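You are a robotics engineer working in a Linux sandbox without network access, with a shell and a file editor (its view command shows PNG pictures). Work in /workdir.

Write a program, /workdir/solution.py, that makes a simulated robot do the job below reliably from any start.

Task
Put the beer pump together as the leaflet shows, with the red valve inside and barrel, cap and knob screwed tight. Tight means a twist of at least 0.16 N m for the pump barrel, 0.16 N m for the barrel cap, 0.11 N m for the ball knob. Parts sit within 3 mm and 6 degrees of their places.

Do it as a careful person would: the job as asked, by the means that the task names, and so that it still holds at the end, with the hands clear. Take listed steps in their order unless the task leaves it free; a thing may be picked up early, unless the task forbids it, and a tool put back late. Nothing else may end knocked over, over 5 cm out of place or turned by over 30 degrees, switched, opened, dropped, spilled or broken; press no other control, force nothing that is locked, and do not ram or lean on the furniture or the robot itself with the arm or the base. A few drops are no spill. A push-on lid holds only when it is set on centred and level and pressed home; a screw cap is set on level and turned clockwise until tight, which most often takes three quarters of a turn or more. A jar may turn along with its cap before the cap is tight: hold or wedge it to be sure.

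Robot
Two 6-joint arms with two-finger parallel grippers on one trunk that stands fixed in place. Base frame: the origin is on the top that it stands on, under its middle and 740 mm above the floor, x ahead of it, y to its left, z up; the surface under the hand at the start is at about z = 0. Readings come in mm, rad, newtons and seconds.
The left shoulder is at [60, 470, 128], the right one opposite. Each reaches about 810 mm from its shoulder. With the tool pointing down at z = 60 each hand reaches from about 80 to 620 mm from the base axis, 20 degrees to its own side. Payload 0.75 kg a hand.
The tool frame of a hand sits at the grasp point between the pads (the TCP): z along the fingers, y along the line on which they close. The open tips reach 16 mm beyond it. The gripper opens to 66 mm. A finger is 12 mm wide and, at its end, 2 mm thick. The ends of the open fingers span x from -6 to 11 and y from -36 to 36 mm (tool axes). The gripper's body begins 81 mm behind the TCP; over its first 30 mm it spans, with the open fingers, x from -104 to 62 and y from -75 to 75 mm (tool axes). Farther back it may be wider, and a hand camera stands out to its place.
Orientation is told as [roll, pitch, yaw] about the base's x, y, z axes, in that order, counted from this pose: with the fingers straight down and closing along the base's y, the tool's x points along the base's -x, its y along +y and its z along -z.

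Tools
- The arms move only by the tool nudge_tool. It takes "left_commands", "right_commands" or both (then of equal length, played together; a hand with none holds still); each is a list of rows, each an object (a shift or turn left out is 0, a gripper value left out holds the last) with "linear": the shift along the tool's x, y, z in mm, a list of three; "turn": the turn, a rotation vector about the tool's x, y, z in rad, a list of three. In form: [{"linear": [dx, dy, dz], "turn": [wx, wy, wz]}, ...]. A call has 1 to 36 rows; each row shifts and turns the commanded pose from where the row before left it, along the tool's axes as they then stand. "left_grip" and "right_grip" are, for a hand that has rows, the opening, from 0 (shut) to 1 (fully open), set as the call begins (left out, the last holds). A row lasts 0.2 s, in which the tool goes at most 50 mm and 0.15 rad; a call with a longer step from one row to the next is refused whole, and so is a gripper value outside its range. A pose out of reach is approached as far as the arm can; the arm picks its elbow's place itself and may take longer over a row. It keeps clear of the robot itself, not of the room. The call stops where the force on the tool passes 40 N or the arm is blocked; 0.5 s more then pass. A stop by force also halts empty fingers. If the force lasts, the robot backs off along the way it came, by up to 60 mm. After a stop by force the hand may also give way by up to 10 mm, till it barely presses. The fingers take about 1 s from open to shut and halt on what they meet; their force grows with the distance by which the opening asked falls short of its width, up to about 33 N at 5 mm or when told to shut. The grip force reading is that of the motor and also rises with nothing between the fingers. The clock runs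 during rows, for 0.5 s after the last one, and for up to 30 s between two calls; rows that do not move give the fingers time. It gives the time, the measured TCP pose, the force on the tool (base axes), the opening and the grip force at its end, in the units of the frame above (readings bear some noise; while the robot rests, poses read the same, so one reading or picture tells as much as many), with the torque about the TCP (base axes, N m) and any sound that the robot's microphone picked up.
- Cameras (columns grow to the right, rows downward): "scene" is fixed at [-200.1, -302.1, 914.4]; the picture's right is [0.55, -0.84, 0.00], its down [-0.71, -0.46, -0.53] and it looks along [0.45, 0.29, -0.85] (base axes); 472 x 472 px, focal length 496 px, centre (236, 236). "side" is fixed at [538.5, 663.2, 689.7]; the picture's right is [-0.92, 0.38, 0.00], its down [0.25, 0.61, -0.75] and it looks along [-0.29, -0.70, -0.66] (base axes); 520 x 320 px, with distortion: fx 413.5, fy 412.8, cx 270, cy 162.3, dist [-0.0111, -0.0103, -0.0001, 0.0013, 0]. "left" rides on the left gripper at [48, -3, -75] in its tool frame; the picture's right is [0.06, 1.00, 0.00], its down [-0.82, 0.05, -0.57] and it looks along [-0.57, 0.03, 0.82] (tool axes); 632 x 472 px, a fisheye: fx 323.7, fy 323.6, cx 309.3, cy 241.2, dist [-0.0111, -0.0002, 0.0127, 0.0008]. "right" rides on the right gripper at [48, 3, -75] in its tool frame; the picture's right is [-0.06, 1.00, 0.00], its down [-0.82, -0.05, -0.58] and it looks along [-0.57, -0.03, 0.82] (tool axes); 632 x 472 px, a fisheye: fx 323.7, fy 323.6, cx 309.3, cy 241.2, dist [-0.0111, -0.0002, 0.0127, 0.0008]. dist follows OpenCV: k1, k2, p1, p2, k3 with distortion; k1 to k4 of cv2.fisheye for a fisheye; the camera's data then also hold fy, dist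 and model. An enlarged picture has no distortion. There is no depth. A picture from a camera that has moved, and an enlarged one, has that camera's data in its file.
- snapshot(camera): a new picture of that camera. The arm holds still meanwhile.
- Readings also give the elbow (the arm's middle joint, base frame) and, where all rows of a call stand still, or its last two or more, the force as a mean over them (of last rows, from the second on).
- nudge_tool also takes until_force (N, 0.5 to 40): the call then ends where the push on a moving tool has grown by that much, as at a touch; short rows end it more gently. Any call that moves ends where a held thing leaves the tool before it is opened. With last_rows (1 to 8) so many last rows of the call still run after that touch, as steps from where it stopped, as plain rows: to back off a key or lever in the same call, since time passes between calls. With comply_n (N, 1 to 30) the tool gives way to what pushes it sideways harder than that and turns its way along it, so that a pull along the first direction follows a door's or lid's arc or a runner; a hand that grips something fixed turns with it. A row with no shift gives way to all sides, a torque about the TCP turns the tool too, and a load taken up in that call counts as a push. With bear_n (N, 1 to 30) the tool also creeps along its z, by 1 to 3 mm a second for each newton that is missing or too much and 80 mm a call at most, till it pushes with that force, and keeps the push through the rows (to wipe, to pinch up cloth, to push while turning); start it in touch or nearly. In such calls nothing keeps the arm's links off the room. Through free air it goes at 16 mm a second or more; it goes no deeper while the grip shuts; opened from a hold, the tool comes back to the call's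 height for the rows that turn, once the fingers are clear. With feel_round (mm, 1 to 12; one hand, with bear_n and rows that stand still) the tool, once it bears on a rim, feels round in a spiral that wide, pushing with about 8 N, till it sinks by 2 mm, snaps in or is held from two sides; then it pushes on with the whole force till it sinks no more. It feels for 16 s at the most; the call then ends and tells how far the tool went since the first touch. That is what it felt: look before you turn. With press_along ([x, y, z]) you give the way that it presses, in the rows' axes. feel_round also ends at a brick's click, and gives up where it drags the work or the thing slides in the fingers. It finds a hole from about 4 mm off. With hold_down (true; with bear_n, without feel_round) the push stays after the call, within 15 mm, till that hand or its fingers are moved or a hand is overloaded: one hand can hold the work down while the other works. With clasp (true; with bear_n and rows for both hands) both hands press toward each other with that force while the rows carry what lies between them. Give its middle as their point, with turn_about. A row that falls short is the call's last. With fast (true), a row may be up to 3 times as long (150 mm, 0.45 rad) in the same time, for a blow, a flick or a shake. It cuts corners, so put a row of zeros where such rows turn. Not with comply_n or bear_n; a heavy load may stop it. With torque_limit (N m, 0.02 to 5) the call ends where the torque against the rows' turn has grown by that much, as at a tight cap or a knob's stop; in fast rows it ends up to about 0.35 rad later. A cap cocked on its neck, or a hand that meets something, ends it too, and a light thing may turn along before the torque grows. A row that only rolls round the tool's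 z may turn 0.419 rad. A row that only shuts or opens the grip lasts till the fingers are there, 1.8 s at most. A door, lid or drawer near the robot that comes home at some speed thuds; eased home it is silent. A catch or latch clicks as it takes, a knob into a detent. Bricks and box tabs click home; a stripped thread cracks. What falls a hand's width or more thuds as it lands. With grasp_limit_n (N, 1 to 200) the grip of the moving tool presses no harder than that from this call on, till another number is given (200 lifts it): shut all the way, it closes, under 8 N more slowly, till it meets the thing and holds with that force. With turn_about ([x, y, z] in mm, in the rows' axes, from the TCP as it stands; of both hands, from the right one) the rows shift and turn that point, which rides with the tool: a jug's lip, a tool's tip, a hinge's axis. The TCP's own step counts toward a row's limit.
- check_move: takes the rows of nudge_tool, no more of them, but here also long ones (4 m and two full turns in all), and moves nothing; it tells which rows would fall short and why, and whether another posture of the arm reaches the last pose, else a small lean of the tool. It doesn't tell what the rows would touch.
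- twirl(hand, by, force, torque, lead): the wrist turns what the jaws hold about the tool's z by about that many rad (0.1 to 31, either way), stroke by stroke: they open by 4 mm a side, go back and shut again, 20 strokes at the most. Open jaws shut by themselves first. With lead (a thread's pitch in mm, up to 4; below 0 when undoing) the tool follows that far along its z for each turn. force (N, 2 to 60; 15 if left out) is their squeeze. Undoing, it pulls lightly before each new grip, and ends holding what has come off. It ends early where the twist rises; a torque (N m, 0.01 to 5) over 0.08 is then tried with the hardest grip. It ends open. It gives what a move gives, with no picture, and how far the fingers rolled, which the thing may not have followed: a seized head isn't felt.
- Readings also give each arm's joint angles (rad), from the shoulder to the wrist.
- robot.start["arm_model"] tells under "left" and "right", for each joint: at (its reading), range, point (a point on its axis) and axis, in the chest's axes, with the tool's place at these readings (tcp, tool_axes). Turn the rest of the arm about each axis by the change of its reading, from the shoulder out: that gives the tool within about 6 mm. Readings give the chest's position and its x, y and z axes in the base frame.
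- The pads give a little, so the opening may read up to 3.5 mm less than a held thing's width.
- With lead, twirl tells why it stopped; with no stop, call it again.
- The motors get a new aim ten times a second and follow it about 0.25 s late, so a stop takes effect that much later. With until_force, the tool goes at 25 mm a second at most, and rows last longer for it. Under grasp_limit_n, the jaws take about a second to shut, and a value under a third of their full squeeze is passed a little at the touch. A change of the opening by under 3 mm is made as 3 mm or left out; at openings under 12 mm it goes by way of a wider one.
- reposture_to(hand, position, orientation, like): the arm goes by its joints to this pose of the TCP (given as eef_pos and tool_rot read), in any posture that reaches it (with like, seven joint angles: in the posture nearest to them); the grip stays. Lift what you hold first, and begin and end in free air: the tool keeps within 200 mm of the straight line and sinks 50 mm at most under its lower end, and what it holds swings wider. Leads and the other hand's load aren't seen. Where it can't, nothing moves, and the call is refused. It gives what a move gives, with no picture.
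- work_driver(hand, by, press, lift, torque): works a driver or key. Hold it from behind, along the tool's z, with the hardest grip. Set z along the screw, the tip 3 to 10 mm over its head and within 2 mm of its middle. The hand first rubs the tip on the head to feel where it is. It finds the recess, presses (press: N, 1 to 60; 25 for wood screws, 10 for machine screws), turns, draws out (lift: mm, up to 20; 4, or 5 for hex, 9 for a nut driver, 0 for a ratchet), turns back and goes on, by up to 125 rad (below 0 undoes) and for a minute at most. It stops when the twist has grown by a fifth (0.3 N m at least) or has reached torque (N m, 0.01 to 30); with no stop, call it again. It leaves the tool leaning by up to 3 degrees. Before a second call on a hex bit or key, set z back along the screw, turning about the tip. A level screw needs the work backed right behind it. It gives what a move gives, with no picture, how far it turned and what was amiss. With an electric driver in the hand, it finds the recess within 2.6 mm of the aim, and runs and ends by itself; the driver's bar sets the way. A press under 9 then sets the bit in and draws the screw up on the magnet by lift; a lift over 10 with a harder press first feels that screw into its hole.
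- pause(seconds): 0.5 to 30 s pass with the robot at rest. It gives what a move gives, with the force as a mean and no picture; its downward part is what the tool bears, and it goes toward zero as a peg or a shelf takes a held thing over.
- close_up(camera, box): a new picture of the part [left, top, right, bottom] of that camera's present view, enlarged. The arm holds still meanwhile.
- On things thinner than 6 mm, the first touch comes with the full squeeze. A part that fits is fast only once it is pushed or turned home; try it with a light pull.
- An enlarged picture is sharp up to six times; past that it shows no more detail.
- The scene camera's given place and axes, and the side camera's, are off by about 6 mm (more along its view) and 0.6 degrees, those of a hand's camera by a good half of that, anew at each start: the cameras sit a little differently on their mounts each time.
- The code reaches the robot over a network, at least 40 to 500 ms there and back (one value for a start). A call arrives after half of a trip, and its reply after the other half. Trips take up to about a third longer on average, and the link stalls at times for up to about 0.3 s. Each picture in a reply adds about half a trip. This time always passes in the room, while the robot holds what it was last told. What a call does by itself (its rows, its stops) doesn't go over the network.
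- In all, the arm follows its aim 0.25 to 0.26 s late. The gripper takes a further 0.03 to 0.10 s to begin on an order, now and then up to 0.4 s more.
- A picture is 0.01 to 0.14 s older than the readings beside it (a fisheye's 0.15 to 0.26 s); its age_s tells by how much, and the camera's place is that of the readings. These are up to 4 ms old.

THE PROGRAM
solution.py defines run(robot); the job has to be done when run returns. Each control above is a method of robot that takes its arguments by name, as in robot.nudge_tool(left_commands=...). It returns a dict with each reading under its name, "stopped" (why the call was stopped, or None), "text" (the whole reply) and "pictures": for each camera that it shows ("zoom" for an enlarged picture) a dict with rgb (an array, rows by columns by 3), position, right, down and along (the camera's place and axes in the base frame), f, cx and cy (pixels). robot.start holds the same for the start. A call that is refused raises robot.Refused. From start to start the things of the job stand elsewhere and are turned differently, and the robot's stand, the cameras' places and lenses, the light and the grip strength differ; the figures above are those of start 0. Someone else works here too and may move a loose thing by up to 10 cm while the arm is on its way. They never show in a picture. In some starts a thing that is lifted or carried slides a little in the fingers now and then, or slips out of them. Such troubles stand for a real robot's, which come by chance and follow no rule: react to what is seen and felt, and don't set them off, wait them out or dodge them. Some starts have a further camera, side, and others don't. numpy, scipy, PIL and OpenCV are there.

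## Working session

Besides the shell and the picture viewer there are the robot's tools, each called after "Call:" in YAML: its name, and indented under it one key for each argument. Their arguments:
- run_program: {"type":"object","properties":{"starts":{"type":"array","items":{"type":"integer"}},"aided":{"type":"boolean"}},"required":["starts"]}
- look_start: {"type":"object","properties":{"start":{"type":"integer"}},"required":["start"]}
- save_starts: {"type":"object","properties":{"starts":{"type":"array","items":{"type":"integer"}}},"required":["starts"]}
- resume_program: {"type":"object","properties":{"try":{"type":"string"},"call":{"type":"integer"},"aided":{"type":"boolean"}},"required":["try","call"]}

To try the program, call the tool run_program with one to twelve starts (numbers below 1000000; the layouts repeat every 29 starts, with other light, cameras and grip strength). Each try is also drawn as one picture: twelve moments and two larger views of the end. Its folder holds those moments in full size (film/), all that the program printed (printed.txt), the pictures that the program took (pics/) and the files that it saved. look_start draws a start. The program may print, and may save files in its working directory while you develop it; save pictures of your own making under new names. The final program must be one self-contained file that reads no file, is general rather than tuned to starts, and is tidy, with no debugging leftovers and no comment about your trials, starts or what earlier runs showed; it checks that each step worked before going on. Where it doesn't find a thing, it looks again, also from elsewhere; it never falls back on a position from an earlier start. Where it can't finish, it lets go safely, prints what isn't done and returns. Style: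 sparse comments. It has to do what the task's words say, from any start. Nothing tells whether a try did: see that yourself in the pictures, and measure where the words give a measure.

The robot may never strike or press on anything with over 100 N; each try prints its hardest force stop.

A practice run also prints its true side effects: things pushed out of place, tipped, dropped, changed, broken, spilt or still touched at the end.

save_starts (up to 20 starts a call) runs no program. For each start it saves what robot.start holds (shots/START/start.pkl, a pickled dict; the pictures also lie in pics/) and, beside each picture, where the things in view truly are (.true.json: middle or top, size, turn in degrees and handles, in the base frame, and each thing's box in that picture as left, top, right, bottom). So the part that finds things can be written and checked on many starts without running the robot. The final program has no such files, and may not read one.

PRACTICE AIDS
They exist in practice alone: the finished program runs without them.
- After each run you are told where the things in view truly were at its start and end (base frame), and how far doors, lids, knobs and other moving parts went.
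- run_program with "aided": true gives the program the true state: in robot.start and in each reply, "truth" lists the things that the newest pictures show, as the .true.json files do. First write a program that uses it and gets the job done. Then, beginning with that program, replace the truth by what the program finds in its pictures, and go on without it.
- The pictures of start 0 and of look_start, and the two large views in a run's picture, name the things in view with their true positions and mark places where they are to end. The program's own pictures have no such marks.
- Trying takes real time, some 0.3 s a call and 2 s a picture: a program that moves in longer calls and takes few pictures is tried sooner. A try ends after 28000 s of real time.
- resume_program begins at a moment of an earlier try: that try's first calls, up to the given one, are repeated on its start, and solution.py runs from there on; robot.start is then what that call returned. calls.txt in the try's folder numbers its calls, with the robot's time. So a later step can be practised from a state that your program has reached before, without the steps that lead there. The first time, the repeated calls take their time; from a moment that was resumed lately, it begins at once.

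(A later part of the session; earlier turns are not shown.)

```bash
cd /workdir && cat src/c_shapes.py src/g_handling.py
```

```text
# ---------------------------------------------------------------- the things, z along the pump's axis

def body_shape():
    s = Shape(3.0)
    s.turned(PLAIN, [(28.9, 12), (21.5, 21), (21.5, 63), (23.9, 63), (23.9, 72)], rings=[], sides=False).crease((23.9, 71.7))
    s.turned(PLAIN, [(15, 72), (15, 83), (14.1, 83.8)], bore=7, rings=[], sides=False).crease((14.1, 83.8), (7.3, 83.5))
    s.turned(BLACK, [(33.85, 0.1), (33.85, 9), (28.9, 12)])
    for k in (1, -1):
        s.bar(BLACK, (0, k * 43.85, 34), (7.85, 23.9, 9.95), 5.1)
    for a, b in (((-20, 0, 54), (-55, 0, 54)), ((-55, 0, 54), (-63, 0, 46)), ((-63, 0, 46), (-63, 0, 33))):
        s.rod(PLAIN, a, b, 5, 5, edges=False)
    return s.rod(BLACK, (-46.9, 0, 60), (-50.4, 0, 76.8), 3.1, 5.2).ball(BLACK, (-50.4, 0, 76.8), 5.2)


def valve_shape():
    s = Shape(1.2).turned(RED, [(5.9, 0), (6.7, 0.8), (6.7, 13)], rings=[0, 1])
    return s.turned(RED, [(10.5, 13), (10.5, 22), (9.6, 23)]).crease((3.5, 23))


def barrel_shape():
    s = Shape().turned(PLAIN, [(22.1, 0.7), (22.1, 18.6)], bore=15.5)
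    s.turned(PLAIN, [(18.5, 18.6), (18.5, 43.5)], rings=[]).turned(GREEN, [(18.9, 43.5), (18.9, 95.3)])
    s.turned(PLAIN, [(18.5, 95.3), (18.5, 126.5), (17.6, 129.6)], bore=16.7, rings=[1, 2])
    return s.turned(SHADE, [(16.8, 96), (16.8, 129.5)], bore=15.9, rings=[1], sides=False)


def plunger_shape():
    s = Shape(2.0).turned(WHITE, [(13.5, 0), (15.4, 2), (15.4, 5.3)]).turned(BLACK, [(15.4, 5.3), (15.4, 8.1)], rings=[])
    s.turned(WHITE, [(15.4, 8.1), (15.4, 12.9)])
    return s.turned(MIRROR, [(4, 12.9), (4, 175), (3, 176)], rings=[1]).crease((3, 176))


def cap_shape():
    s = Shape(2.0).turned(BLACK, [(24.1, 0), (24.1, 14.5)], bore=18.5, rings=[0])
    s.turned(BLACK, [(23.9, 14.5), (23.9, 16.5), (22.6, 18)], bore=4.5, rings=[])
    s.turned(BLACK, [(9, 18), (8.5, 22.8)], bore=4.5, rings=[])
    return s.crease((18.5, 0), (4.5, 14.5), (23.9, 16.5), (22.6, 18), (8.5, 22.8), (4.5, 22.8))


def knob_shape():
    return Shape(1.6).turned(BLACK, [(11.4, 0), (11.8, 16)], rings=[0]).ball(BLACK, (0, 0, 27.2), 17.7)


def block_shape():
    s = Shape(4.0).bar(PLAIN, (0, 0, 9), (75, 28, 9), 0.5)
    for x, r in ((-42.5, 7), (42.5, 16)):
        s = s.joined(Shape().turned(SHADE, [(r, 10), (r, 18.1)], rings=[1], sides=False), vec(x, 0, 0))
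    return s


# A patch of colour by which a thing is first noticed: where on it and within what reach, its least and greatest
# area, and the gaps that it may have.
Mark = namedtuple("Mark", "stuff place reach least most gap", defaults=(4,))
# Where a part goes: the height of its lower end; from there, the rises at which it enters, at which it first rests
# and to which it is lowered in turn; how high it is hidden; its thread's pitch and the twist that ends a stroke.
Seat = namedtuple("Seat", "height entry start stages hidden pitch twist", defaults=(0, 0))


class Part:
    """A thing on the table, covered by balls. Its frame's origin is at its lower end.

    rests: the ways it can lie, as (tilt of its axis, height of its origin).
    holds: where to grip it, as (height on its axis, width, how far beyond the TCP); the first is for fitting it.
    """

    def __init__(self, name, shape, length, balls, mark, rests, holds=(), seat=None):
        self.name, self.shape, self.length, self.balls = name, shape, length, np.array(balls, float)
        self.mark, self.rests, self.holds, self.seat = mark, rests, holds, seat
        self.radius = float((np.hypot(*self.balls[:, :2].T) + self.balls[:, 3]).max())
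        self.pose = self.last_seen = None

    def placed(self, pose=None):
        return np.c_[(pose or self.pose)(self.balls[:, :3]), self.balls[:, 3]]

    def middle(self, pose=None):
        return (pose or self.pose).at(self.length / 2)

    def resting(self, rest, spot, yaw):
        """Its pose when it lies in that way with its middle over the spot."""
        R = about(2, yaw) @ about(1, rest[0])
        return Pose(np.r_[spot[:2] - R[:2, 2] * self.length / 2, rest[1]], R)

    def rest_of(self, pose):
        return min(self.rests, key=lambda rest: abs(rest[0] - angle(pose.z, UP)))

    def laid(self, pose):
        """The nearest pose in which it rests on the table."""
        return self.resting(self.rest_of(pose), self.middle(pose), bearing(pose.z if lying(pose) else pose.R[:, 0]))

    def lose(self, where=None):
        self.last_seen = where if where is not None or self.pose is None else self.middle()
        self.pose = None

    def take_on(self, part):
        d = part.seat.height * UP
        self.shape = self.shape.joined(part.shape, d)
        self.balls = np.r_[self.balls, part.placed(Pose(d))]
        self.length = max(self.length, part.seat.height + part.length)
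        if self.length > 150:
            self.holds = [(150, 38, 2)]


def lying(pose):
    return abs(pose.z[2]) < 0.8


def column(low, high, radius, count):
    return [(0, 0, z, radius) for z in np.linspace(low, high, count)]


def make_parts():
    wings = [(0, s * y, 34, 13) for y in (31, 45, 58) for s in (1, -1)]
    tap = [(-36, 0, 54, 9), (-58, 0, 48, 13), (-63, 0, 36, 8), (-50, 0, 73, 11), (27, 0, 52, 8)]
    rim = [(*(13 * heading(a)[:2]), 10, 14) for a in ALL_ROUND[::3]]
    return [
        Part("pump body", body_shape(), 84, [(0, 0, 4, 36), (0, 0, 36, 26), (0, 0, 64, 27)] + wings + tap,
             Mark(BLACK, (0, 0, 28), 30, 900, 9000, 30), [(0, 0)], [(67, 48, 3)]),
        Part("drying block", block_shape(), 18, [(x, y, 5, 18) for x in np.linspace(-62, 62, 8) for y in (-15, 15)],
             Mark(SHADE, (-42.5, 0, 18), 6, 40, 400), [(0, 0)]),
        Part("check valve", valve_shape(), 23, [(0, 0, 6, 9), (0, 0, 16, 12.5)],
             Mark(RED, (0, 0, 14), 6, 150, 900), [(0, 0), (np.pi / 2, 10.5), (1.28, 6.4), (np.pi, 23)],
             [(18, 21, 11), (16, 21, 14)], Seat(71.2, 13, 0, (6, -2), 13)),
        Part("pump barrel", barrel_shape(), 130, [(0, 0, 12, 25)] + column(34, 117, 22, 6),
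             Mark(GREEN, (0, 0, 69), 12, 300, 3200, 20), [(0, 0), (1.6, 22.6), (np.pi, 130)],
             [(108, 37, 0), (75, 38, 2), (55, 38, 2)], Seat(72, 23, 6.5, (16, 6.5, 2.5), 0, 2.2, 0.2)),
        Part("pump plunger", plunger_shape(), 176, [(0, 0, 7, 17)] + column(24, 172, 7, 15),
             Mark(WHITE, (0, 0, 10), 10, 120, 1500, 10), [(0, 0), (1.64, 16.2)],
             [(131, 8, 2), (100, 8, 10), (60, 8, 8)], Seat(94, 108, 0, (101, 9, -2), 112)),
        Part("barrel cap", cap_shape(), 23, [(0, 0, 12, 13)] + rim,
             Mark(BLACK, (0, 0, 12), 10, 600, 3400), [(0, 0), (np.pi / 2, 24), (np.pi, 23)],
             [(9, 48, 9), (9, 48, 4)], Seat(190, 80, 6, (73, 15, 6, 2), 0, 2.0, 0.2)),
        Part("ball knob", knob_shape(), 45, [(0, 0, 27.2, 18), (0, 0, 8, 14)],
             Mark(BLACK, (0, 0, 25), 10, 500, 2200), [(0, 0), (1.36, 11.6)],
             [(27.2, 35, 2), (27.2, 35, 5)], Seat(259, 11, 8, (4,), 0, 1.25, 0.125))]


# ---------------------------------------------------------------- picking up and setting down

LIFT = 40.0


class Grip:
    """A part's pose in the tool frame. With no slant the fingers come down along its axis."""

    def __init__(self, part, hold, slant=0.0, frame=Pose()):
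        self.part, self.slant = part, slant
        self.height, self.width, depth = hold
        R = about(1, slant) @ DOWNWARD
        self.pose = Pose(vec(0, 0, depth) - self.height * R[:, 2], R) @ frame.inv()
        self.opening = min(self.width + 22, OPENING)
        balls = part.placed(self.pose)
        between = np.abs(balls[:, 0]) < balls[:, 3] + 14
        self.back = float(np.clip(np.max(balls[between, 3] - balls[between, 2], initial=0) + 28, 45, 85))
        palm = hand_balls(self.width)[10:]
        self.possible = (cdist(balls[:, :3], palm[:, :3]) - balls[:, 3:] - palm[:, 3]).min() > 4

    @property
    def tilt(self):
        return angle(self.pose.z, -UP)

    def backed(self, tool, share=1.0):
        return tool.moved(-share * self.back * tool.z)


# One way to apply a grip: how good it is, the tool's pose, and the part's.
Take = namedtuple("Take", "score arm grip tool face")


def best_of(takes):
    return max(filter(None, takes), key=lambda take: take.score, default=None)


def centred(pose, height):
    """A held part's pose once the closing pads have centred it and squared it up."""
    R = swing(pose.z, pose.z * (1, 0, 1)) @ pose.R
    return Pose(pose.at(height) * (1, 0, 1) - height * R[:, 2], R)


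def matched(tool, held, goal):
    """The tool pose nearest to `tool` that gives what it holds the goal's place and axis."""
    R = swing(tool.R @ held.z, goal.z) @ tool.R
    return Pose(goal.p - R @ held.p, R)


class Handling(Senses):
    def faces(self, part, pose):
        """The poses that are all the same to a grip on the part."""
        if part is self.body:
            return spun(pose, (0, np.pi))
        return spun(pose, [a + b for a in (0, np.pi) for b in (0, 0.15, -0.15)] if lying(pose) else ALL_ROUND)

    def take(self, arm, grip, faces, skip=(), lift=LIFT):
        """The best way to apply this grip to any of the faces; None if all are blocked."""
        held, leave = grip.pose.inv(), 3.5 * (arm.held is grip)
        tools = [face @ held for face in faces]
        keep = [i for i, tool in enumerate(tools) if tool.z[2] < 0.05 + 0.03 * leave and tool(TIPS)[:, 2].min() > 1.2 - leave]
        if not keep or not grip.possible:
            return None
        stages = (lambda t: t, lambda t: grip.backed(t, 0.5), grip.backed, lambda t: t.moved(lift * UP))
        Q = np.stack([arm.postures([stage(tools[i]) for i in keep]) for stage in stages], 1)
        free = leeway(Q).min(1)
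        ok = (free > 0.06 - 0.01 * leave) & (np.nan_to_num(np.abs(Q - Q[:, :1]).max((1, 2))) < 0.8)
        if not ok.any():
            return None
        keep, Q, free = np.array(keep)[ok], Q[ok], free[ok]
        skip = (grip.part, self.other(arm)) + skip
        room = arm.room(Q.reshape(-1, 6), skip, width=grip.opening, load=False, slim=5.5).reshape(-1, 4)
        score = (np.minimum(room[:, 0], 14) + np.minimum(room[:, 1:].min(1), 25)) / 39 + 2 * np.minimum(free, 0.3)
        score -= [abs(tools[i].R[2, 1]) + 0.3 * (1 + tools[i].z[2]) for i in keep] + 0.02 * np.abs(Q[:, 0] - arm.q).max(1)
        ok = room.min(1) > 5 - leave
        k = np.argmax(np.where(ok, score, -9))
        return Take(score[k], arm, grip, tools[keep[k]], faces[keep[k]]) if ok[k] else None

    def close_on(self, arm, grip, tool):
        """Goes in from the backed pose and shuts the fingers. Tells whether they met what they should."""
        arm.line(grip.backed(tool, 0.6))
        arm.line(tool.moved(UP - 3 * tool.z), 12)
        arm.settle(tool, 0.8)
        arm.grip(0)
        print("close", arm.hand, grip.part.name, "width %.1f" % arm.width, tool.inv()(arm.pose.p))  #dbg
        if -6.5 < arm.width - grip.width < 2.5:
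            return True
        self.let_go(arm, grip)
        return False

    def let_go(self, arm, grip):
        arm.held = arm.steadies = None
        arm.grip(grip.opening)
        for share in (1, 0.6, 0.3):
            if arm.straight(arm.pose, grip.backed(arm.pose, share)):
                arm.line(grip.backed(arm.pose, share), 14)
                break

    def grasp(self, arm, grip, face):
        if self.close_on(arm, grip, face @ grip.pose.inv()):
            grip.pose = centred(arm.pose.inv() @ (grip.part.pose if grip.part is self.body else face), grip.height)
            arm.held = grip
        return bool(arm.held)

    def pick(self, take):
        """Tells whether the part is now held; if not, it has at least been looked at anew."""
        _, arm, grip, tool, face = take
        part = grip.part
        self.park(self.other(arm))
        arm.go(grip.backed(tool), grip=grip.opening)
        if not self.inspect(arm, part):
            return False
        if part is self.body:
            face = max(self.faces(part, part.pose), key=lambda f: f.R[:, 0] @ face.R[:, 0])
        else:
            face = Pose(part.pose.p, swing(face.z, part.pose.z) @ face.R)
        if not self.grasp(arm, grip, face):
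            part.lose()
            return False
        arm.line(arm.pose.moved(LIFT * UP), 10)
        arm.check_hold()
        return True

    def place(self, arm, faces, insist=False):
        grip, part = arm.held, arm.held.part
        take = self.take(arm, grip, faces)
        if not take:
            raise Trouble("there is no room to set the %s down" % part.name)
        arm.go(take.tool.moved(LIFT * UP))
        self.inspect_held(arm)
        tool = matched(take.tool, grip.pose, take.face)
        arm.line(tool.moved(4 * UP), 10)
        arm.settle(tool.moved(3 * UP), 1.5)
        arm.line(tool.moved(-0.8 * UP), 3, learn=0)
        self.rest()
        arm.check_hold()
        print("place", part.name, (arm.pose @ grip.pose).p - take.face.p)  #dbg
        if arm.pose.p[2] > tool.p[2] + 6 and not insist:
            arm.line(tool.moved(LIFT * UP), 10)
            raise Trouble("something is in the way under the %s" % part.name)
        arm.press(0)
        part.pose = part.laid(arm.pose @ grip.pose)
        self.let_go(arm, grip)

    def bare_spots(self, part, rest):
        """Where the part would fit in that rest, and how good each place is."""
        X = spots(30)
        spare = self.free_radius(X, (part,)) - 30 - (part.length / 2 if 1 < rest[0] < 2 else part.radius)
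        worth = np.minimum(spare, 30) / 60 - np.linalg.norm(X - part.middle(), axis=1) / 1000
        return X[spare > 0], worth[spare > 0]

    def all_ways(self, part, rest, spot):
        spins = (0, np.pi) if 1 < rest[0] < 2 else (0,)
        return [face for yaw in ALL_ROUND for face in spun(part.resting(rest, spot, yaw), spins)]

    def plan_shift(self, part, rest, merit):
        """How to take the part and where to set it down in that rest, so that merit(pose) is good."""
        now, faces, takes = part.rest_of(part.pose)[0], self.faces(part, part.pose), []
        for slant in np.arange(-23, 24) * 0.12:
            if max(abs(abs(slant) - now), abs(abs(slant) - rest[0])) < 1.35:
                for hold in part.holds:
                    grip = Grip(part, hold, slant)
                    takes += filter(None, (self.take(arm, grip, faces) for arm in self.arms))
        takes = [(take.score - 0.004 * abs(take.grip.height - 0.55 * part.length), take) for take in takes]
        takes = sorted(takes, key=lambda t: -t[0])[:30]
        places = [(worth + merit(part.resting(rest, spot, 0)), spot) for spot, worth in zip(*self.bare_spots(part, rest)) if takes]
        plans, tried = [], 0
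        for worth, spot in sorted(places, key=lambda p: -p[0])[:60]:
            if worth < -3 or tried >= 5:
                break
            faces = self.all_ways(part, rest, spot)
            for score, take in takes:
                put = self.take(take.arm, take.grip, faces)
                plans += [(worth + score + put.score, take, faces)] if put else []
            tried += bool(plans)
        return max(plans, key=lambda plan: plan[0])[1:] if plans else None

    def put_down(self, arm):
        """Sets the load down, any way up that it can rest."""
        part = arm.held.part
        part.pose = arm.pose @ arm.held.pose
        for gap, rest in ((gap, rest) for gap in (0, 4, 10) for rest in part.rests):
            X, worth = self.bare_spots(part, rest)
            for spot in X[np.argsort(self.rng.uniform(0, 0.2, len(X)) - worth)[:40]]:
                faces = [face.moved(gap * UP) for face in self.all_ways(part, rest, spot)]
                if self.take(arm, arm.held, faces):
                    return self.place(arm, faces, insist=True)
        raise Trouble("there is no room to set the %s down" % part.name)
```

View /workdir/v/a.png

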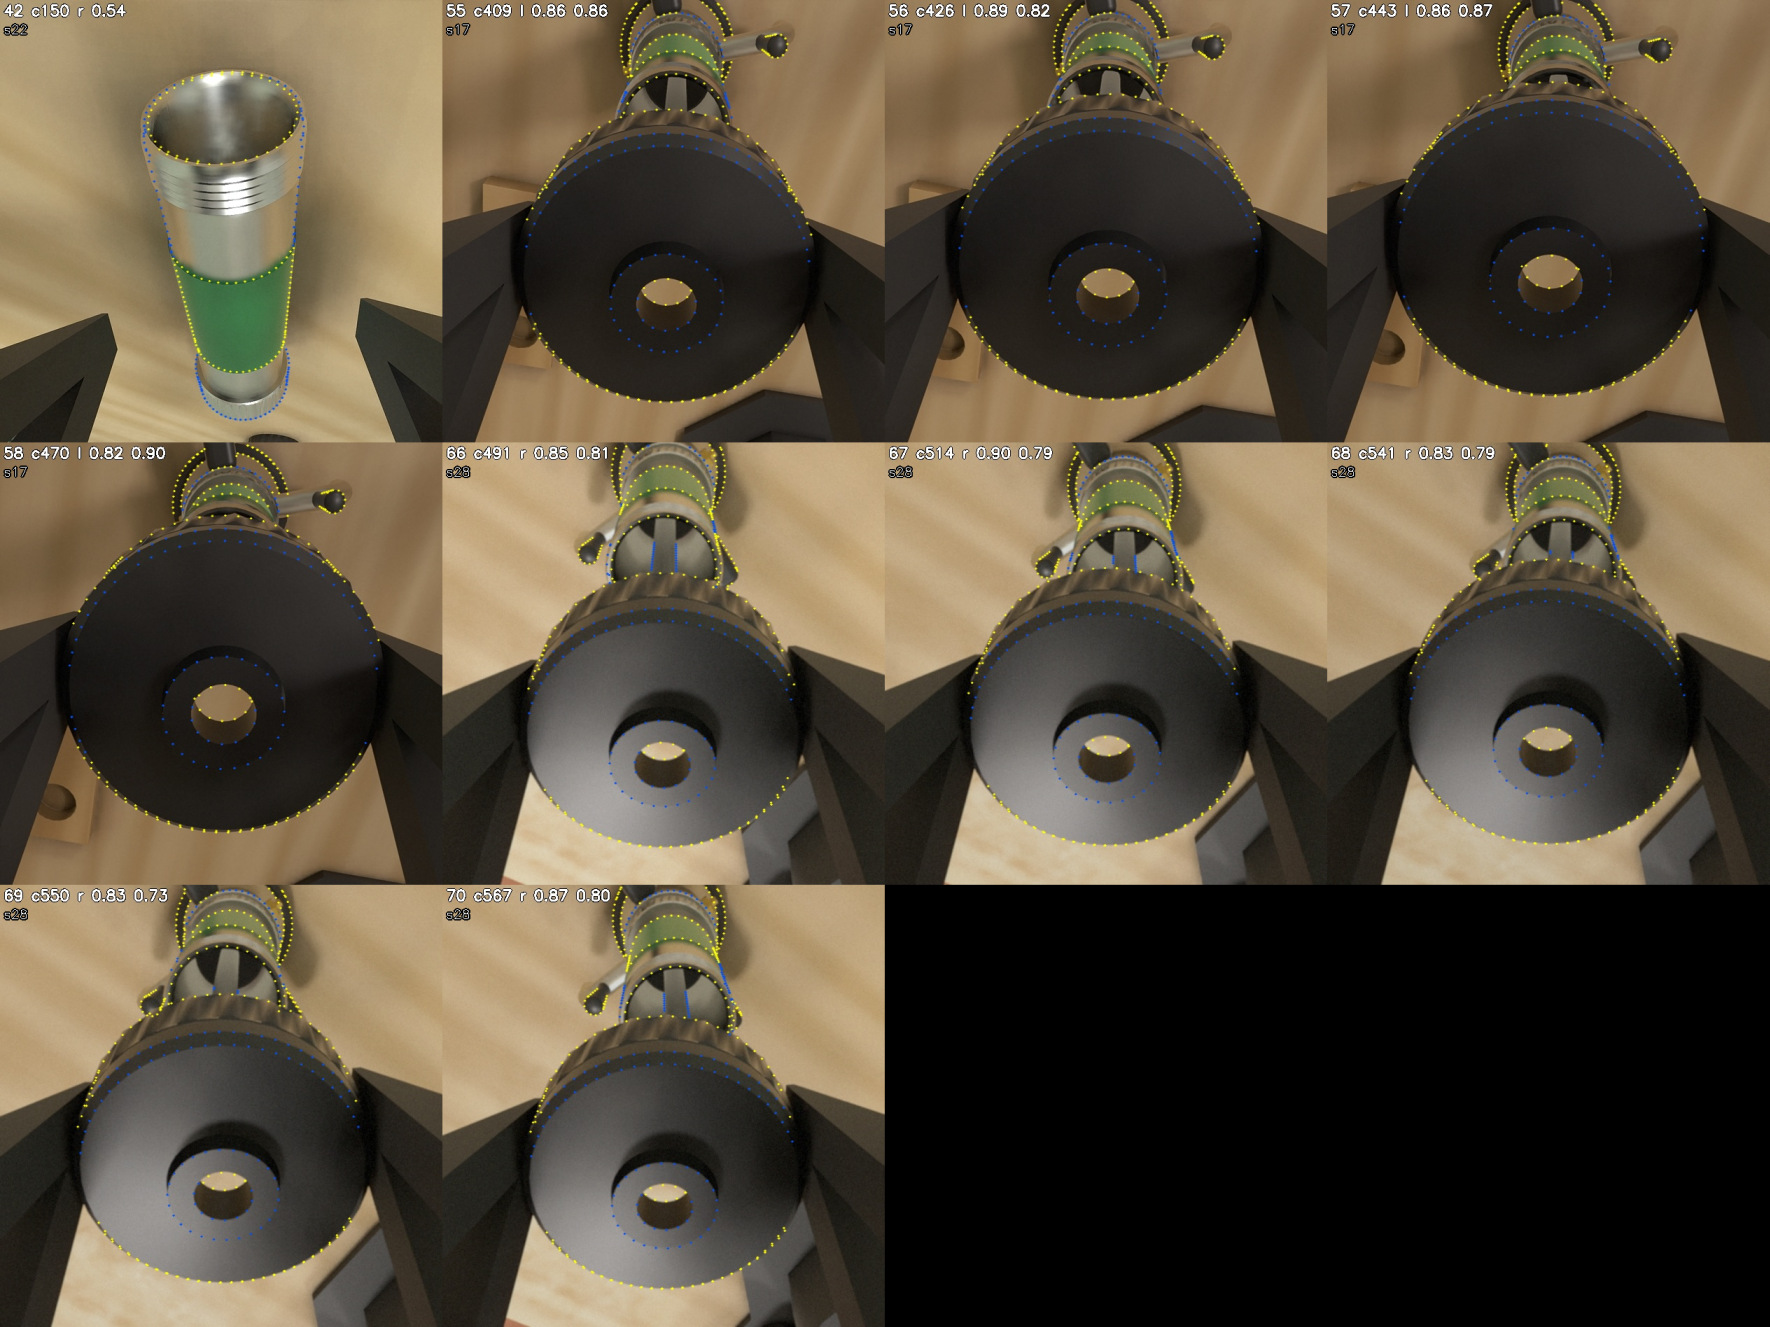

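```bash
cd /workdir && cat src/f_senses.py src/e_world.py && cat exp/aid.py
```

```text
# ---------------------------------------------------------------- finding things

def colours(view):
    """Per pixel: the log of each colour against the table's, and the place on the table that lies behind it."""
    X = view.on_level(np.moveaxis(np.indices((view.h, view.w))[::-1], 0, -1), 10.0)
    log = np.log(view.smooth + 3)
    wood = view.sees(X) & within(X, 60) & (view.smooth[..., 0] > 1.25 * view.smooth[..., 2])
    log -= np.median(log[wood if wood.sum() > 3000 else ...].reshape(-1, 3), 0)
    return np.moveaxis(log, 2, 0), X


def patches(view, part):
    """The middles of the patches of colour that could be the part's mark."""
    mark, ((r, g, b), X) = part.mark, colours(view)
    table = view.sees(X) & within(X, 300)
    area = np.square(X - view.at.p).sum(2) / view.f ** 2
    mask = {RED: r - g > 0.55, GREEN: g - r > 0.4, WHITE: (b - r > 0.25) & (g > -0.3),
            BLACK: ((g < -0.55) & (b - r > 0.1)) | (g < -1.3),
            SHADE: (g - cv2.GaussianBlur(g, (0, 0), 12) < -0.3) & (b - r < 0.15)}[mark.stuff]
    mask = cv2.morphologyEx(np.uint8(mask & table), cv2.MORPH_OPEN, np.ones((3, 3)))
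    size = int(mark.gap / np.sqrt(np.median(area[table]) if table.any() else 1)) | 1
    count, labels, _, middles = cv2.connectedComponentsWithStats(cv2.dilate(mask, np.ones((size, size))))
    areas = np.bincount(labels.ravel(), (area * mask).ravel(), count)
    near = within(view.on_level(middles, 10.0), 80 if part.last_seen is None else 200)
    return [middles[k] for k in np.argsort(-areas) if k and near[k] and mark.least < areas[k] < mark.most][:8]


def identify(view, part, px, doubt):
    """The best fit among all the ways that the part can lie with its mark at this pixel."""
    tries = []
    for rest in part.rests:
        for yaw in ALL_ROUND if 1 < rest[0] < 2 or not part.seat else [0.0]:
            pose = part.resting(rest, np.zeros(2), yaw)
            mark = pose(part.mark.place)
            pose = pose.moved(view.on_level(px, mark[2]) - mark)
            tries.append((Sight(view, part.shape, pose).best_shift(part.mark.reach)[1], pose, rest))
    fits = []
    for rest in part.rests:
        for _, pose, _ in sorted((t for t in tries if t[2] is rest), key=lambda t: -t[0])[:3]:
            fits.append(fit(view, part.shape, pose, on_table(15, doubt), part.mark.reach, 4.0))
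    if not part.seat:
        other_way = spun(max(fits, key=lambda F: F.score).pose, [np.pi])[0]
        fits.append(fit(view, part.shape, other_way, on_table(15, doubt), 2.0, 4.0))
    return max(fits, key=lambda F: F.score * (1.05 if F.pose.z[2] > 0.9 else 1))


def on_table(slide, doubt=0.0):
    """How loosely a thing's pose is known if it stands on the table."""
    return vec(slide, slide, 0.6, 0.01, 0.01, 0.2) + doubt * vec(0.5, 0.5, 0.3, 0.002, 0.002, 0)


def find_leaflet(views):
    """The pose at which the leaflet covers the most of paper and the least of wood."""
    eyes, rays, votes = [], [], []
    for view in views:
        px = np.moveaxis(np.mgrid[0:view.h:7, 0:view.w:7][::-1], 0, -1)
        r, g, b = colours(view)[0][:, ::7, ::7]
        X = view.on_level(px, 0.0)
        vote = np.where(b - r > 0.2, (g > -0.6) & (X[..., 0] < 730) & (np.abs(X[..., 1]) < 540), -1.0 * (b - r < 0.1))
        use = view.shows(px) & (vote != 0) & (X[..., 0] > 300)
        eyes.append(np.tile(view.at.p, (use.sum(), 1)))
        rays.append(view.ray(px[use]))
        votes.append(vote[use])
    eyes, rays, votes = map(np.concatenate, (eyes, rays, votes))
    faces = np.unique(ConvexHull(TENT).equations.round(6), axis=0)

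    def score(place):
        R = about(2, place[2])
        return votes @ np.isfinite(entry(faces, (eyes - place * (1, 1, 0)) @ R, rays @ R))

    best = max((vec(x, y, 0) for x in range(440, 720, 55) for y in range(-300, 301, 75)), key=score)
    for step in vec(24, 32, 0.1) * 0.8 ** np.arange(14)[:, None]:
        best = max((best + step * (np.array(d) - 1) for d in np.ndindex(3, 3, 3)), key=score)
    return Pose(best * (1, 1, 0), about(2, best[2])) if score(best) > 40 else None


class Senses(World):
    def __init__(self, robot):
        super().__init__(robot)
        self.overviews = [arm.view_of(self.start["pictures"][arm.hand]) for arm in self.arms]
        self.leaflet = find_leaflet(self.overviews)

    def review_leaflet(self):
        for view in self.overviews:
            view.at = view.arm.pose_at(view.q) @ view.arm.mount
        self.leaflet = find_leaflet(self.overviews) or self.leaflet

    def look_at_leaflet(self):
        """Each arm looks at the leaflet's end on its side."""
        self.ceiling = 190
        for arm in self.arms if self.leaflet else ():
            Q = self.lookouts(arm, self.leaflet(LEAFLET * (-1, 0.8 * SIDE[arm.hand], 0)), 330, 450, (-0.1, 0.6), want=50)
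            if len(Q):
                self.park(self.other(arm))
                arm.go(tour(Q, arm.q, 1)[0])
                self.overviews.append(arm.snapshot())
                self.review_leaflet()
                self.scan(self.overviews[-1], self.parts)
        self.ceiling = 0

    def unexplained(self, view, skip=()):
        """The view without what is known to be in it."""
        tent = [self.leaflet(1.02 * TENT)] if self.leaflet else []
        return view.behind(self.obstacles(skip + (self.block,)) + (0, 0, 0, 2), tent)

    def spot(self, view, part):
        """Looks for the part, and checks the likeliest places in a close-up. Gives that and its fit, or None."""
        view = self.unexplained(view, (part,))
        alike = [self.cap, self.knob] if part in (self.cap, self.knob) else [part]
        fits = [identify(view, part, px, self.doubt) for px in patches(view, part)]
        for F in sorted((F for F in fits if F.share > 0.45 and F.shown > 0.6), key=lambda F: -F.share)[:2]:
            near = self.unexplained(view.arm.close_up(part.placed(F.pose), 14), (part,))
            px = near.project(F.pose(part.mark.place))
            F, seen = max(((identify(near, p, px, self.doubt), p) for p in alike), key=lambda f: f[0].share)
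            print("spot", part.name, seen is part, "%.2f %.2f" % (F.share, F.shown), F.pose.p, F.pose.z)  #dbg
            if seen is part and F.share > 0.55 and F.shown > 0.7:
                part.pose = part.laid(F.pose)
                return near, F
        return None

    def scan(self, view, wanted):
        for part in wanted:
            if not part.pose:
                self.spot(view, part)

    def survey(self, wanted):
        """Looks over the table, from one place after another, till these things are found."""
        cells = spots(30, 150) + 10 * UP
        cells = cells[self.free_radius(cells, self.parts) > -35]
        looked = np.zeros(len(cells))
        for k in range(22):
            missing = [part for part in wanted if not part.pose]
            if not missing or (k > 9 and missing == [self.block]):
                break
            self.ceiling = 14 + max([56] + [part.length for part in self.parts if not part.pose])
            lost = [part.last_seen for part in missing if part.last_seen is not None]
            worth = 0.3 ** looked * (within(cells, 1) + sum(0.2 + 8 * np.exp(-np.square((cells - x) / 110)[:, :2].sum(1))
                                                            for x in lost))
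            targets, options = cells[self.rng.choice(len(cells), 200, p=worth / worth.sum())], []
            for arm, lens in zip(self.arms, self.lenses):
                for q in self.lookouts(arm, targets, 220, 400, (-0.35, 0.45), 500):
                    lens.at = arm.pose_at(q) @ arm.mount
                    options.append((worth @ well_seen(lens, cells) * (1 - 0.06 * np.abs(q - arm.q).max()), arm, q))
            for _, arm, q in sorted(options, key=lambda o: -o[0])[:4]:
                if arm.route(q):
                    self.park(self.other(arm))
                    arm.go(q, grip=OPENING)
                    view = arm.snapshot()
                    self.scan(view, missing)
                    looked += well_seen(view, cells)
                    break
        self.ceiling = 0
        for part in wanted:
            if not part.pose and part is not self.block:
                raise Trouble("the %s can't be found" % part.name)

    @cached_property
    def lenses(self):
        return [View(self.start["pictures"][arm.hand], arm.mount).behind((), arm.fingers(OPENING)) for arm in self.arms]

    def sight_body(self, arm):
        """Adds the arm's present sight of the pump body to the calibration."""
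        body, known = self.body, self.calibration.count(arm)
        spare = 12 if known >= 5 else 30
        if known:
            view = self.unexplained(arm.close_up(body.placed(), spare), (body,))
            F = fit(view, body.shape, body.pose, on_table(10, 45), spare, 4.0)
        if not known or F.share < 0.5:
            before, found = body.pose, self.spot(arm.snapshot(), body)
            if not found:
                return
            view, F = found
            if norm(body.pose.p - before.p) > (spare if known else 120):
                self.calibration.new_stand(body.pose)
        if F.shown > 0.6:
            self.calibration.add(view, F)
        if known < 4:
            self.calibration.solve()
        body.pose = self.calibration.body

    def calibrate(self, count, ceiling):
        """Looks at the pump body from many sides, to learn where the hands and their cameras truly are."""
        self.calibration.new_stand(self.body.pose)
        for arm in self.arms:
            self.park(self.other(arm))
            self.ceiling, goal = ceiling, self.calibration.count(arm) + count
            for _ in range(3):
                Q = self.lookouts(arm, self.body.pose.at(50), ceiling + 100, ceiling + 230, count=2000)
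                for q in tour(Q, arm.q, goal - self.calibration.count(arm)) if len(Q) else ():
                    if arm.route(q):
                        arm.go(q, grip=OPENING)
                        self.sight_body(arm)
                if self.calibration.count(arm) >= goal - 1:
                    break
            else:
                self.ceiling = 0
                raise Trouble("the %s camera doesn't make out the pump body" % arm.hand)
            self.calibration.solve()
            self.body.pose = self.calibration.body
        self.ceiling = self.doubt = 0

    def inspect(self, arm, part):
        """Measures a thing on the table from close by."""
        view = self.unexplained(arm.close_up(part.placed(), 12), (part,))
        F = fit(view, part.shape, part.pose, on_table(5), 9)
        print("inspect", part.name, "%.2f %.2f" % (F.share, F.shown), offset(F.pose, part.pose)[:3])  #dbg
        if F.share < 0.45:
            part.lose()
            self.scan(arm.snapshot(), [part])
            self.survey([part])
            return False
        before, part.pose = part.pose, part.laid(F.pose)
        return norm(part.middle() - part.middle(before)) < 7 and angle(part.pose.z, before.z) < 0.15

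    def inspect_held(self, arm, view=None):
        """Measures how the load sits in the fingers now."""
        grip, part = arm.held, arm.held.part
        view = copy.copy(view or arm.close_up(part.placed(arm.pose @ grip.pose), 12))
        view.at, down, pivot = arm.mount, -arm.pose.R[2] * (1, 0, 1), grip.pose.at(grip.height)
        poses = [grip.pose.moved(slide * down) for slide in (0, -5, 4, 8, 13, 19, 26)]
        # The knob hides its own neck, so its tilt doesn't show.
        tilts = () if part is self.knob else (0.12, -0.12, 0.24, -0.24)
        poses += [Pose(pivot, about(1, tilt)) @ grip.pose.moved(-pivot) for tilt in tilts]
        fits = [fit(view, part.shape, pose, [2, 0.5, 3, 0.01, 0.05 if tilts else 0.003, 0.02], 3) for pose in poses]
        F = max(fits, key=lambda F: F.share + 0.03 * (F is fits[0]))
        print("held", part.name, ["%.2f" % F.share for F in fits], F.pose.p - grip.pose.p, F.pose.z - grip.pose.z)  #dbg
        if F.share > 0.45:
            grip.pose = F.pose


def well_seen(view, cells):
    """The cells that lie near enough, steeply enough below the camera, and with room round them in the picture."""
    to = cells - view.at.p
    whole = view.sees(cells[:, None] + vec((22, 0, 0), (-22, 0, 0), (0, 22, 0), (0, -22, 0))).all(1)
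    return whole & (np.linalg.norm(to, axis=1) < 470) & (unit(to)[:, 2] < -0.65)


# ---------------------------------------------------------------- the table and what is on it

# The leaflet is a tent of card: half its depth, half its width, and its height.
LEAFLET = vec(96.5, 210, 265)
TENT = LEAFLET * ((-1, -1, 0), (-1, 1, 0), (1, -1, 0), (1, 1, 0), (0, -1, 1), (0, 1, 1))


class World:
    def __init__(self, robot):
        self.robot, self.start = robot, robot.start
        self.resting = True
        self.rng = np.random.default_rng(1)
        self.arms = [Arm(self, hand) for hand in SIDE]
        self.calibration = Calibration(self.arms)
        self.parts = make_parts()
        self.body, self.block, self.valve, self.barrel, self.plunger, self.cap, self.knob = self.parts
        self.leaflet = None
        self.doubt = 45.0
        self.ceiling = 0.0
        self.reserved = np.zeros((0, 4))
        self.posts = [(vec(0, 0, 0), vec(0, 0, 45), 47), (vec(0, 0, 0), vec(-200, 0, 700), 32)]
        for hand in SIDE:
            under = shoulder(hand) * (1, 1, 0)
            self.posts += [(under, shoulder(hand), 62), (under - 101 * UP, under - 100 * UP, 150)]

    def call(self, name, **arguments):
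        try:
            reply = getattr(self.robot, name)(**arguments)
        except self.robot.Refused as refusal:
            raise Trouble("a call was refused: %s" % refusal)
        if "clock" in reply:
            for arm in self.arms:
                arm.update(reply)
            self.resting = name == "pause"
        return reply

    def rest(self):
        """Lets the arms come to a standstill, so that readings and pictures agree."""
        if not self.resting:
            self.call("pause", seconds=0.7)

    def other(self, arm):
        return self.arms[arm is self.arms[0]]

    def standing(self):
        held = [arm.held.part for arm in self.arms if arm.held]
        return [part for part in self.parts if part.pose and part not in held]

    def obstacles(self, skip=()):
        return np.concatenate([np.zeros((0, 4))] + [part.placed() for part in self.standing() if part not in skip])

    def robot_balls(self, arm):
        """What of the robot this arm's camera may see, beyond its own fingers."""
        other = self.other(arm)
        X, radii = other.balls(other.q, load=False)
        posts = [(*x, r) for a, b, r in self.posts for x in np.linspace(a, b, int(norm(b - a) / r) + 2)]
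        return np.r_[np.c_[X[0], radii + 3 + self.doubt / 2], posts]

    def leaflet_distance(self, X):
        if self.leaflet is None:
            return np.full(X.shape[:-1], 1e3)
        x, y, z = np.moveaxis(np.abs(self.leaflet.inv()(X)), -1, 0)
        beyond = np.stack([0.94 * (x - LEAFLET[0]) + 0.34 * z, y - LEAFLET[1], z - LEAFLET[2]], -1)
        return np.linalg.norm(np.maximum(beyond, 0), axis=-1) + np.minimum(beyond.max(-1), 0) - 8 - self.doubt

    def clearance(self, arm, X, radii, skip):
        """For each set of balls, its least distance from the room, the things and the other arm."""
        d = np.minimum.reduce([self.leaflet_distance(X), X[..., 2] - self.ceiling, 720 - np.abs(X[..., :2]).max(-1)])
        for a, b, r in self.posts:
            d[:, :-3] = np.minimum(d[:, :-3], segment_distance(X[:, :-3], a, b) - r)
        d[:, -3:] += self.ceiling
        B, other = np.r_[self.obstacles(skip), self.reserved], self.other(arm)
        if other not in skip:
            Y, r = other.balls(other.q)
            B = np.r_[B, np.c_[Y[0], r + 4 + self.doubt / 3]]
        B = B[np.all((B[:, :3] > X.min((0, 1)) - 130) & (B[:, :3] < X.max((0, 1)) + 130), 1)]
        if len(B):
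            d = np.minimum(d, (cdist(X.reshape(-1, 3), B[:, :3]) - B[:, 3]).min(1).reshape(d.shape))
        return (d - radii).min(1)

    def free_radius(self, spots, skip=()):
        """How much bare table there is round each spot."""
        X, B = spots * (1, 1, 0) + 15 * UP, self.obstacles(skip)
        gaps = [self.leaflet_distance(X) - 20] + [segment_distance(X, a, b) - r - 30 for a, b, r in self.posts]
        return np.min(gaps + list((cdist(X[:, :2], B[:, :2]) - B[:, 3]).T), 0)

    def park(self, arm):
        if norm((arm.pose.p - shoulder(arm.hand))[:2]) > 230 or arm.pose.p[2] < 260:
            arm.go(Pose([150, 350 * SIDE[arm.hand], 300], tool_axes(-0.9 * SIDE[arm.hand], 0.3)), grip=OPENING)

    def lookouts(self, arm, targets, near, far, leans=(-0.45, 0.9), count=600, want=30.0):
        """Random clear postures from which the arm's camera has one of the targets in sight, beside the fingers."""
        rng, poses, mount, targets = self.rng, [], arm.mount, np.atleast_2d(targets)
        for target in targets[rng.integers(len(targets), size=count)]:
            R = tool_axes(rng.uniform(-np.pi, np.pi), rng.uniform(*leans)) @ about(0, rng.normal(0, 0.2))
            sight = R @ mount.R @ unit(vec(rng.uniform(-0.25, 0.25), rng.uniform(-0.42, -0.22), 1))
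            poses.append(Pose(target - sight * rng.uniform(near, far) - R @ mount.p, R))
        Q = arm.postures(poses)
        Q = Q[leeway(Q) > 0.12]
        return Q[arm.room(Q) > want] if len(Q) else Q


def spots(step, margin=0):
    """A grid over the part of the table that the arms work on."""
    x, y = np.meshgrid(np.arange(50 - margin / 2, 580 + margin, step), np.arange(-420 - margin, 421 + margin, step))
    return np.c_[x.ravel(), y.ravel(), np.zeros(x.size)]


def within(X, margin):
    return (X[..., 0] > 50 - margin / 2) & (X[..., 0] < 580 + margin) & (np.abs(X[..., 1]) < 420 + margin)


def tour(Q, start, count):
    """Some of these postures, as unlike as can be, in an order that is quick to visit."""
    picks = [np.argmin(np.abs(Q - start).max(1))]
    W = Q * (3, 2, 2, 1.5, 1.5, 0.6)
    while len(picks) < min(count, len(Q)):
        picks.append(np.argmax(cdist(W, W[picks]).min(1)))
    way = [picks.pop(0)]
    while picks:
        way.append(picks.pop(np.argmin(np.abs(Q[picks] - Q[way[-1]]).max(1))))
    return Q[way]

import pickle, time, os
np.set_printoptions(precision=2, suppress=True, linewidth=200)
N = dict(calls=0, pics=0, view=None, fits=[])
_print = print
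def print(*a, **k):
    if str(a[0]).startswith(('Trouble','Not done','END','CUT','rss','  SOUND','  tighten')): _print(*a, **k)
    with open("trace.txt", "a") as f: _print("   >>", *a, file=f)
def flush_view():
    v = N["view"]
    if v is None: return
    im = (255 * (v.rgb[..., ::-1] / 255.) ** .8).astype(np.uint8).copy(); best = {}
    for view, shape, F in N["fits"]:
        k = id(shape.rings)
        if k not in best or F.score > best[k][2].score: best[k] = (view, shape, F)
    txt = "%d c%d %s" % (N["pics"], N["at"], v.arm.hand[0])
    for view, shape, F in best.values():
        if F.share > 0.2:
            s = Sight(view, shape, F.pose)
            for p, k, ok in zip(s.px, s.known, s.seen):
                if ok: cv2.circle(im, tuple(int(x) for x in np.round(p * 16)), 16, ((0, 255, 255) if k else (255, 80, 0)) if F.share > .5 else (0, 0, 255), -1, cv2.LINE_AA, 4)
        txt += " %.2f" % F.share
    cv2.putText(im, txt, (5, 22), 0, 0.7, (0, 0, 0), 4); cv2.putText(im, txt, (5, 22), 0, 0.7, (255, 255, 255), 2)
    cv2.imwrite("ov%03d.jpg" % N["pics"], im)
    d = dict(pic=N["pic"], hand=v.arm.hand, q=v.q, at=(v.at.p, v.at.R), front=v.front.astype(np.float32), errors=N["errors"], width=N["width"],
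             fits=[(pp(view.at), len(shape.rings), shape.floor, pp(F.pose), F.share) for view, shape, F in best.values()])
    pickle.dump(d, open("rec%03d.pkl" % N["pics"], "wb"))
    N["view"], N["fits"] = None, []
_view_of, _fit, _call = Arm.view_of, fit, World.call
def view_of(self, pic):
    flush_view(); v = _view_of(self, pic)
    N.update(view=v, pic=pic, pics=N["pics"] + 1, at=N["calls"], errors=self.errors.copy(), width=self.width)
    return v
def fit(view, shape, *a, **k):
    F = _fit(view, shape, *a, **k)
    if N["view"] is not None and view.rgb is N["view"].rgb: N["fits"].append((view, shape, F))
    return F
def call(self, name, **k):
    r = _call(self, name, **k); N["calls"] += 1
    h = [a for a in self.arms if a.hand + "_commands" in k or k.get("camera") == a.hand]
    self.active = h or getattr(self, "active", [])
    o = {x: (len(y) if x.endswith("commands") else (round(y, 3) if isinstance(y, float) else y)) for x, y in k.items()}
    t = "%d %s %s t=%s" % (N["calls"], name[:5], " ".join("%s=%s" % (x.replace("_commands", ""), y) for x, y in o.items()), r.get("clock"))
    if "clock" in r:
        for a in self.active:
            t += " | %s p %s z %s F %s tw %.2f q6 %.2f w %.1f" % (a.hand[0], np.round(a.pose.p, 1), np.round(a.pose.z[:2] * 57.3, 1), np.round(r.get(a.hand + "_mean force", r[a.hand + "_ft_force"]), 1), a.twist, a.q[5], a.width)
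        if r["stopped"]:
            t += " STOP " + str(r["stopped"])
            if "torque" not in r["stopped"]: _print("  STOP", N["calls"], r["stopped"][:90])
        snd = [l for l in r["text"].split("\n") if "sound" in l.lower() or "heard" in l.lower()]
        if snd: print("  SOUND", N["calls"], snd)
    else: t += " pic %d" % (N["pics"] + 1)
    self.last = r
    with open("trace.txt", "a") as f: f.write(t + "\n")
    return r
Arm.view_of, World.call = view_of, call
def every(w): return [w.body, w.block, w.valve, w.barrel, w.plunger, w.cap, w.knob]
def pp(p): return None if p is None else (p.p, p.R)
def up(p): return None if p is None else Pose(*p)
def save(w, tag):
    w.call("pause", seconds=0.5)
    S = dict(n=N["calls"], start=dict(w.start), parts=[pp(p.pose) for p in every(w)], leaflet=pp(w.leaflet), todo=len(w.todo), top=w.top.hand, stand=pp(w.stand), is_on=w.is_on,
             stands=w.calibration.stands, sights=[(s[0].hand, s[1], s[2], pp(s[3]), s[4]) for s in w.calibration.sights],
             arms=[dict(errors=a.errors, slack=a.slack, aim=pp(a.aim), **{n: g and (every(w).index(g.part), g.height, g.width, g.slant, pp(g.pose)) for n, g in (("held", a.held), ("steadies", a.steadies))}) for a in w.arms])
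    pickle.dump(S, open("ck_%s.pkl" % tag, "wb")); print("== ck", tag, "call", N["calls"], "pics", N["pics"], "cpu %.0f" % time.process_time())
def load(robot, f):
    S = pickle.load(open(f, "rb")); now = robot.start
    class R:
        start = S["start"]; Refused = robot.Refused
        def __getattr__(s, n): return getattr(robot, n)
    w = _Job(R()); N["calls"] = S["n"]; w.doubt = 0; w.overviews = []
    while len(w.todo) > S["todo"]: w.body.take_on(w.parts.pop(2))
    for p, x in zip(every(w), S["parts"]): p.pose = up(x)
    w.leaflet, w.stand, w.is_on = up(S["leaflet"]), up(S["stand"]), S["is_on"]
    A = {a.hand: a for a in w.arms}; w.top = A[S["top"]]; w.helper = w.other(w.top)
    w.calibration.stands = S["stands"]; w.calibration.sights = [(A[s[0]], s[1], s[2], up(s[3]), s[4]) for s in S["sights"]]
    for a, d in zip(w.arms, S["arms"]):
        a.update(now); a.errors, a.slack, a.aim = d["errors"], d["slack"], up(d["aim"])
        for n in ("held", "steadies"):
            if d[n]:
                i, h, wd, sl, ps = d[n]; g = Grip(every(w)[i], (h, wd, 0), sl); g.pose = up(ps); setattr(a, n, g)
    return w
_Job = Job
def hook(name, tag):
    f = getattr(_Job, name)
    def g(self, *a):
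        save(self, tag(self, *a)); return f(self, *a)
    setattr(_Job, name, g)
hook("mount", lambda w, p: p.name.split()[1])
hook("screw", lambda w, p: p.name.split()[1] + "_on")
def stand_body(self, f=_Job.stand_body):
    print("found", [(p.name.split()[1], p.pose and p.middle().round().tolist()) for p in self.parts], self.leaflet and (self.leaflet.p[:2], round(np.degrees(bearing(self.leaflet.R[:, 0])) - 90)))
    save(self, "stand"); f(self)
_Job.stand_body = stand_body
_run = run
def run(robot):
    try: _run(robot)
    finally: flush_view(); print("END calls", N["calls"], "pics", N["pics"], "cpu %.0f" % time.process_time())
class Cut(BaseException): pass
MOVES = []
_call2 = World.call
def call2(self, name, **k):
    r = _call2(self, name, **k)
    if "clock" in r:
        MOVES.append((N["calls"], name, [(a.hand, a.q.copy(), a.joints_of(a.aim, a.q), a.slack.copy(), bool(a.held or a.steadies)) for a in self.arms]))
        if r["clock"] > LIMIT: raise Cut()
    return r
World.call = call2
LIMIT = 2600
_attempt, TR = attempt, []
def attempt(step):
    ok = _attempt(step)
    if not ok: TR.append(1)
    if len(TR) > 3: raise Cut()
    return ok
_run2 = run
def run(robot):
    import resource
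    try: _run2(robot)
    except Cut: print("CUT")
    finally:
        pickle.dump(MOVES, open("moves.pkl", "wb")); print("rss", resource.getrusage(0).ru_maxrss // 1024)
```

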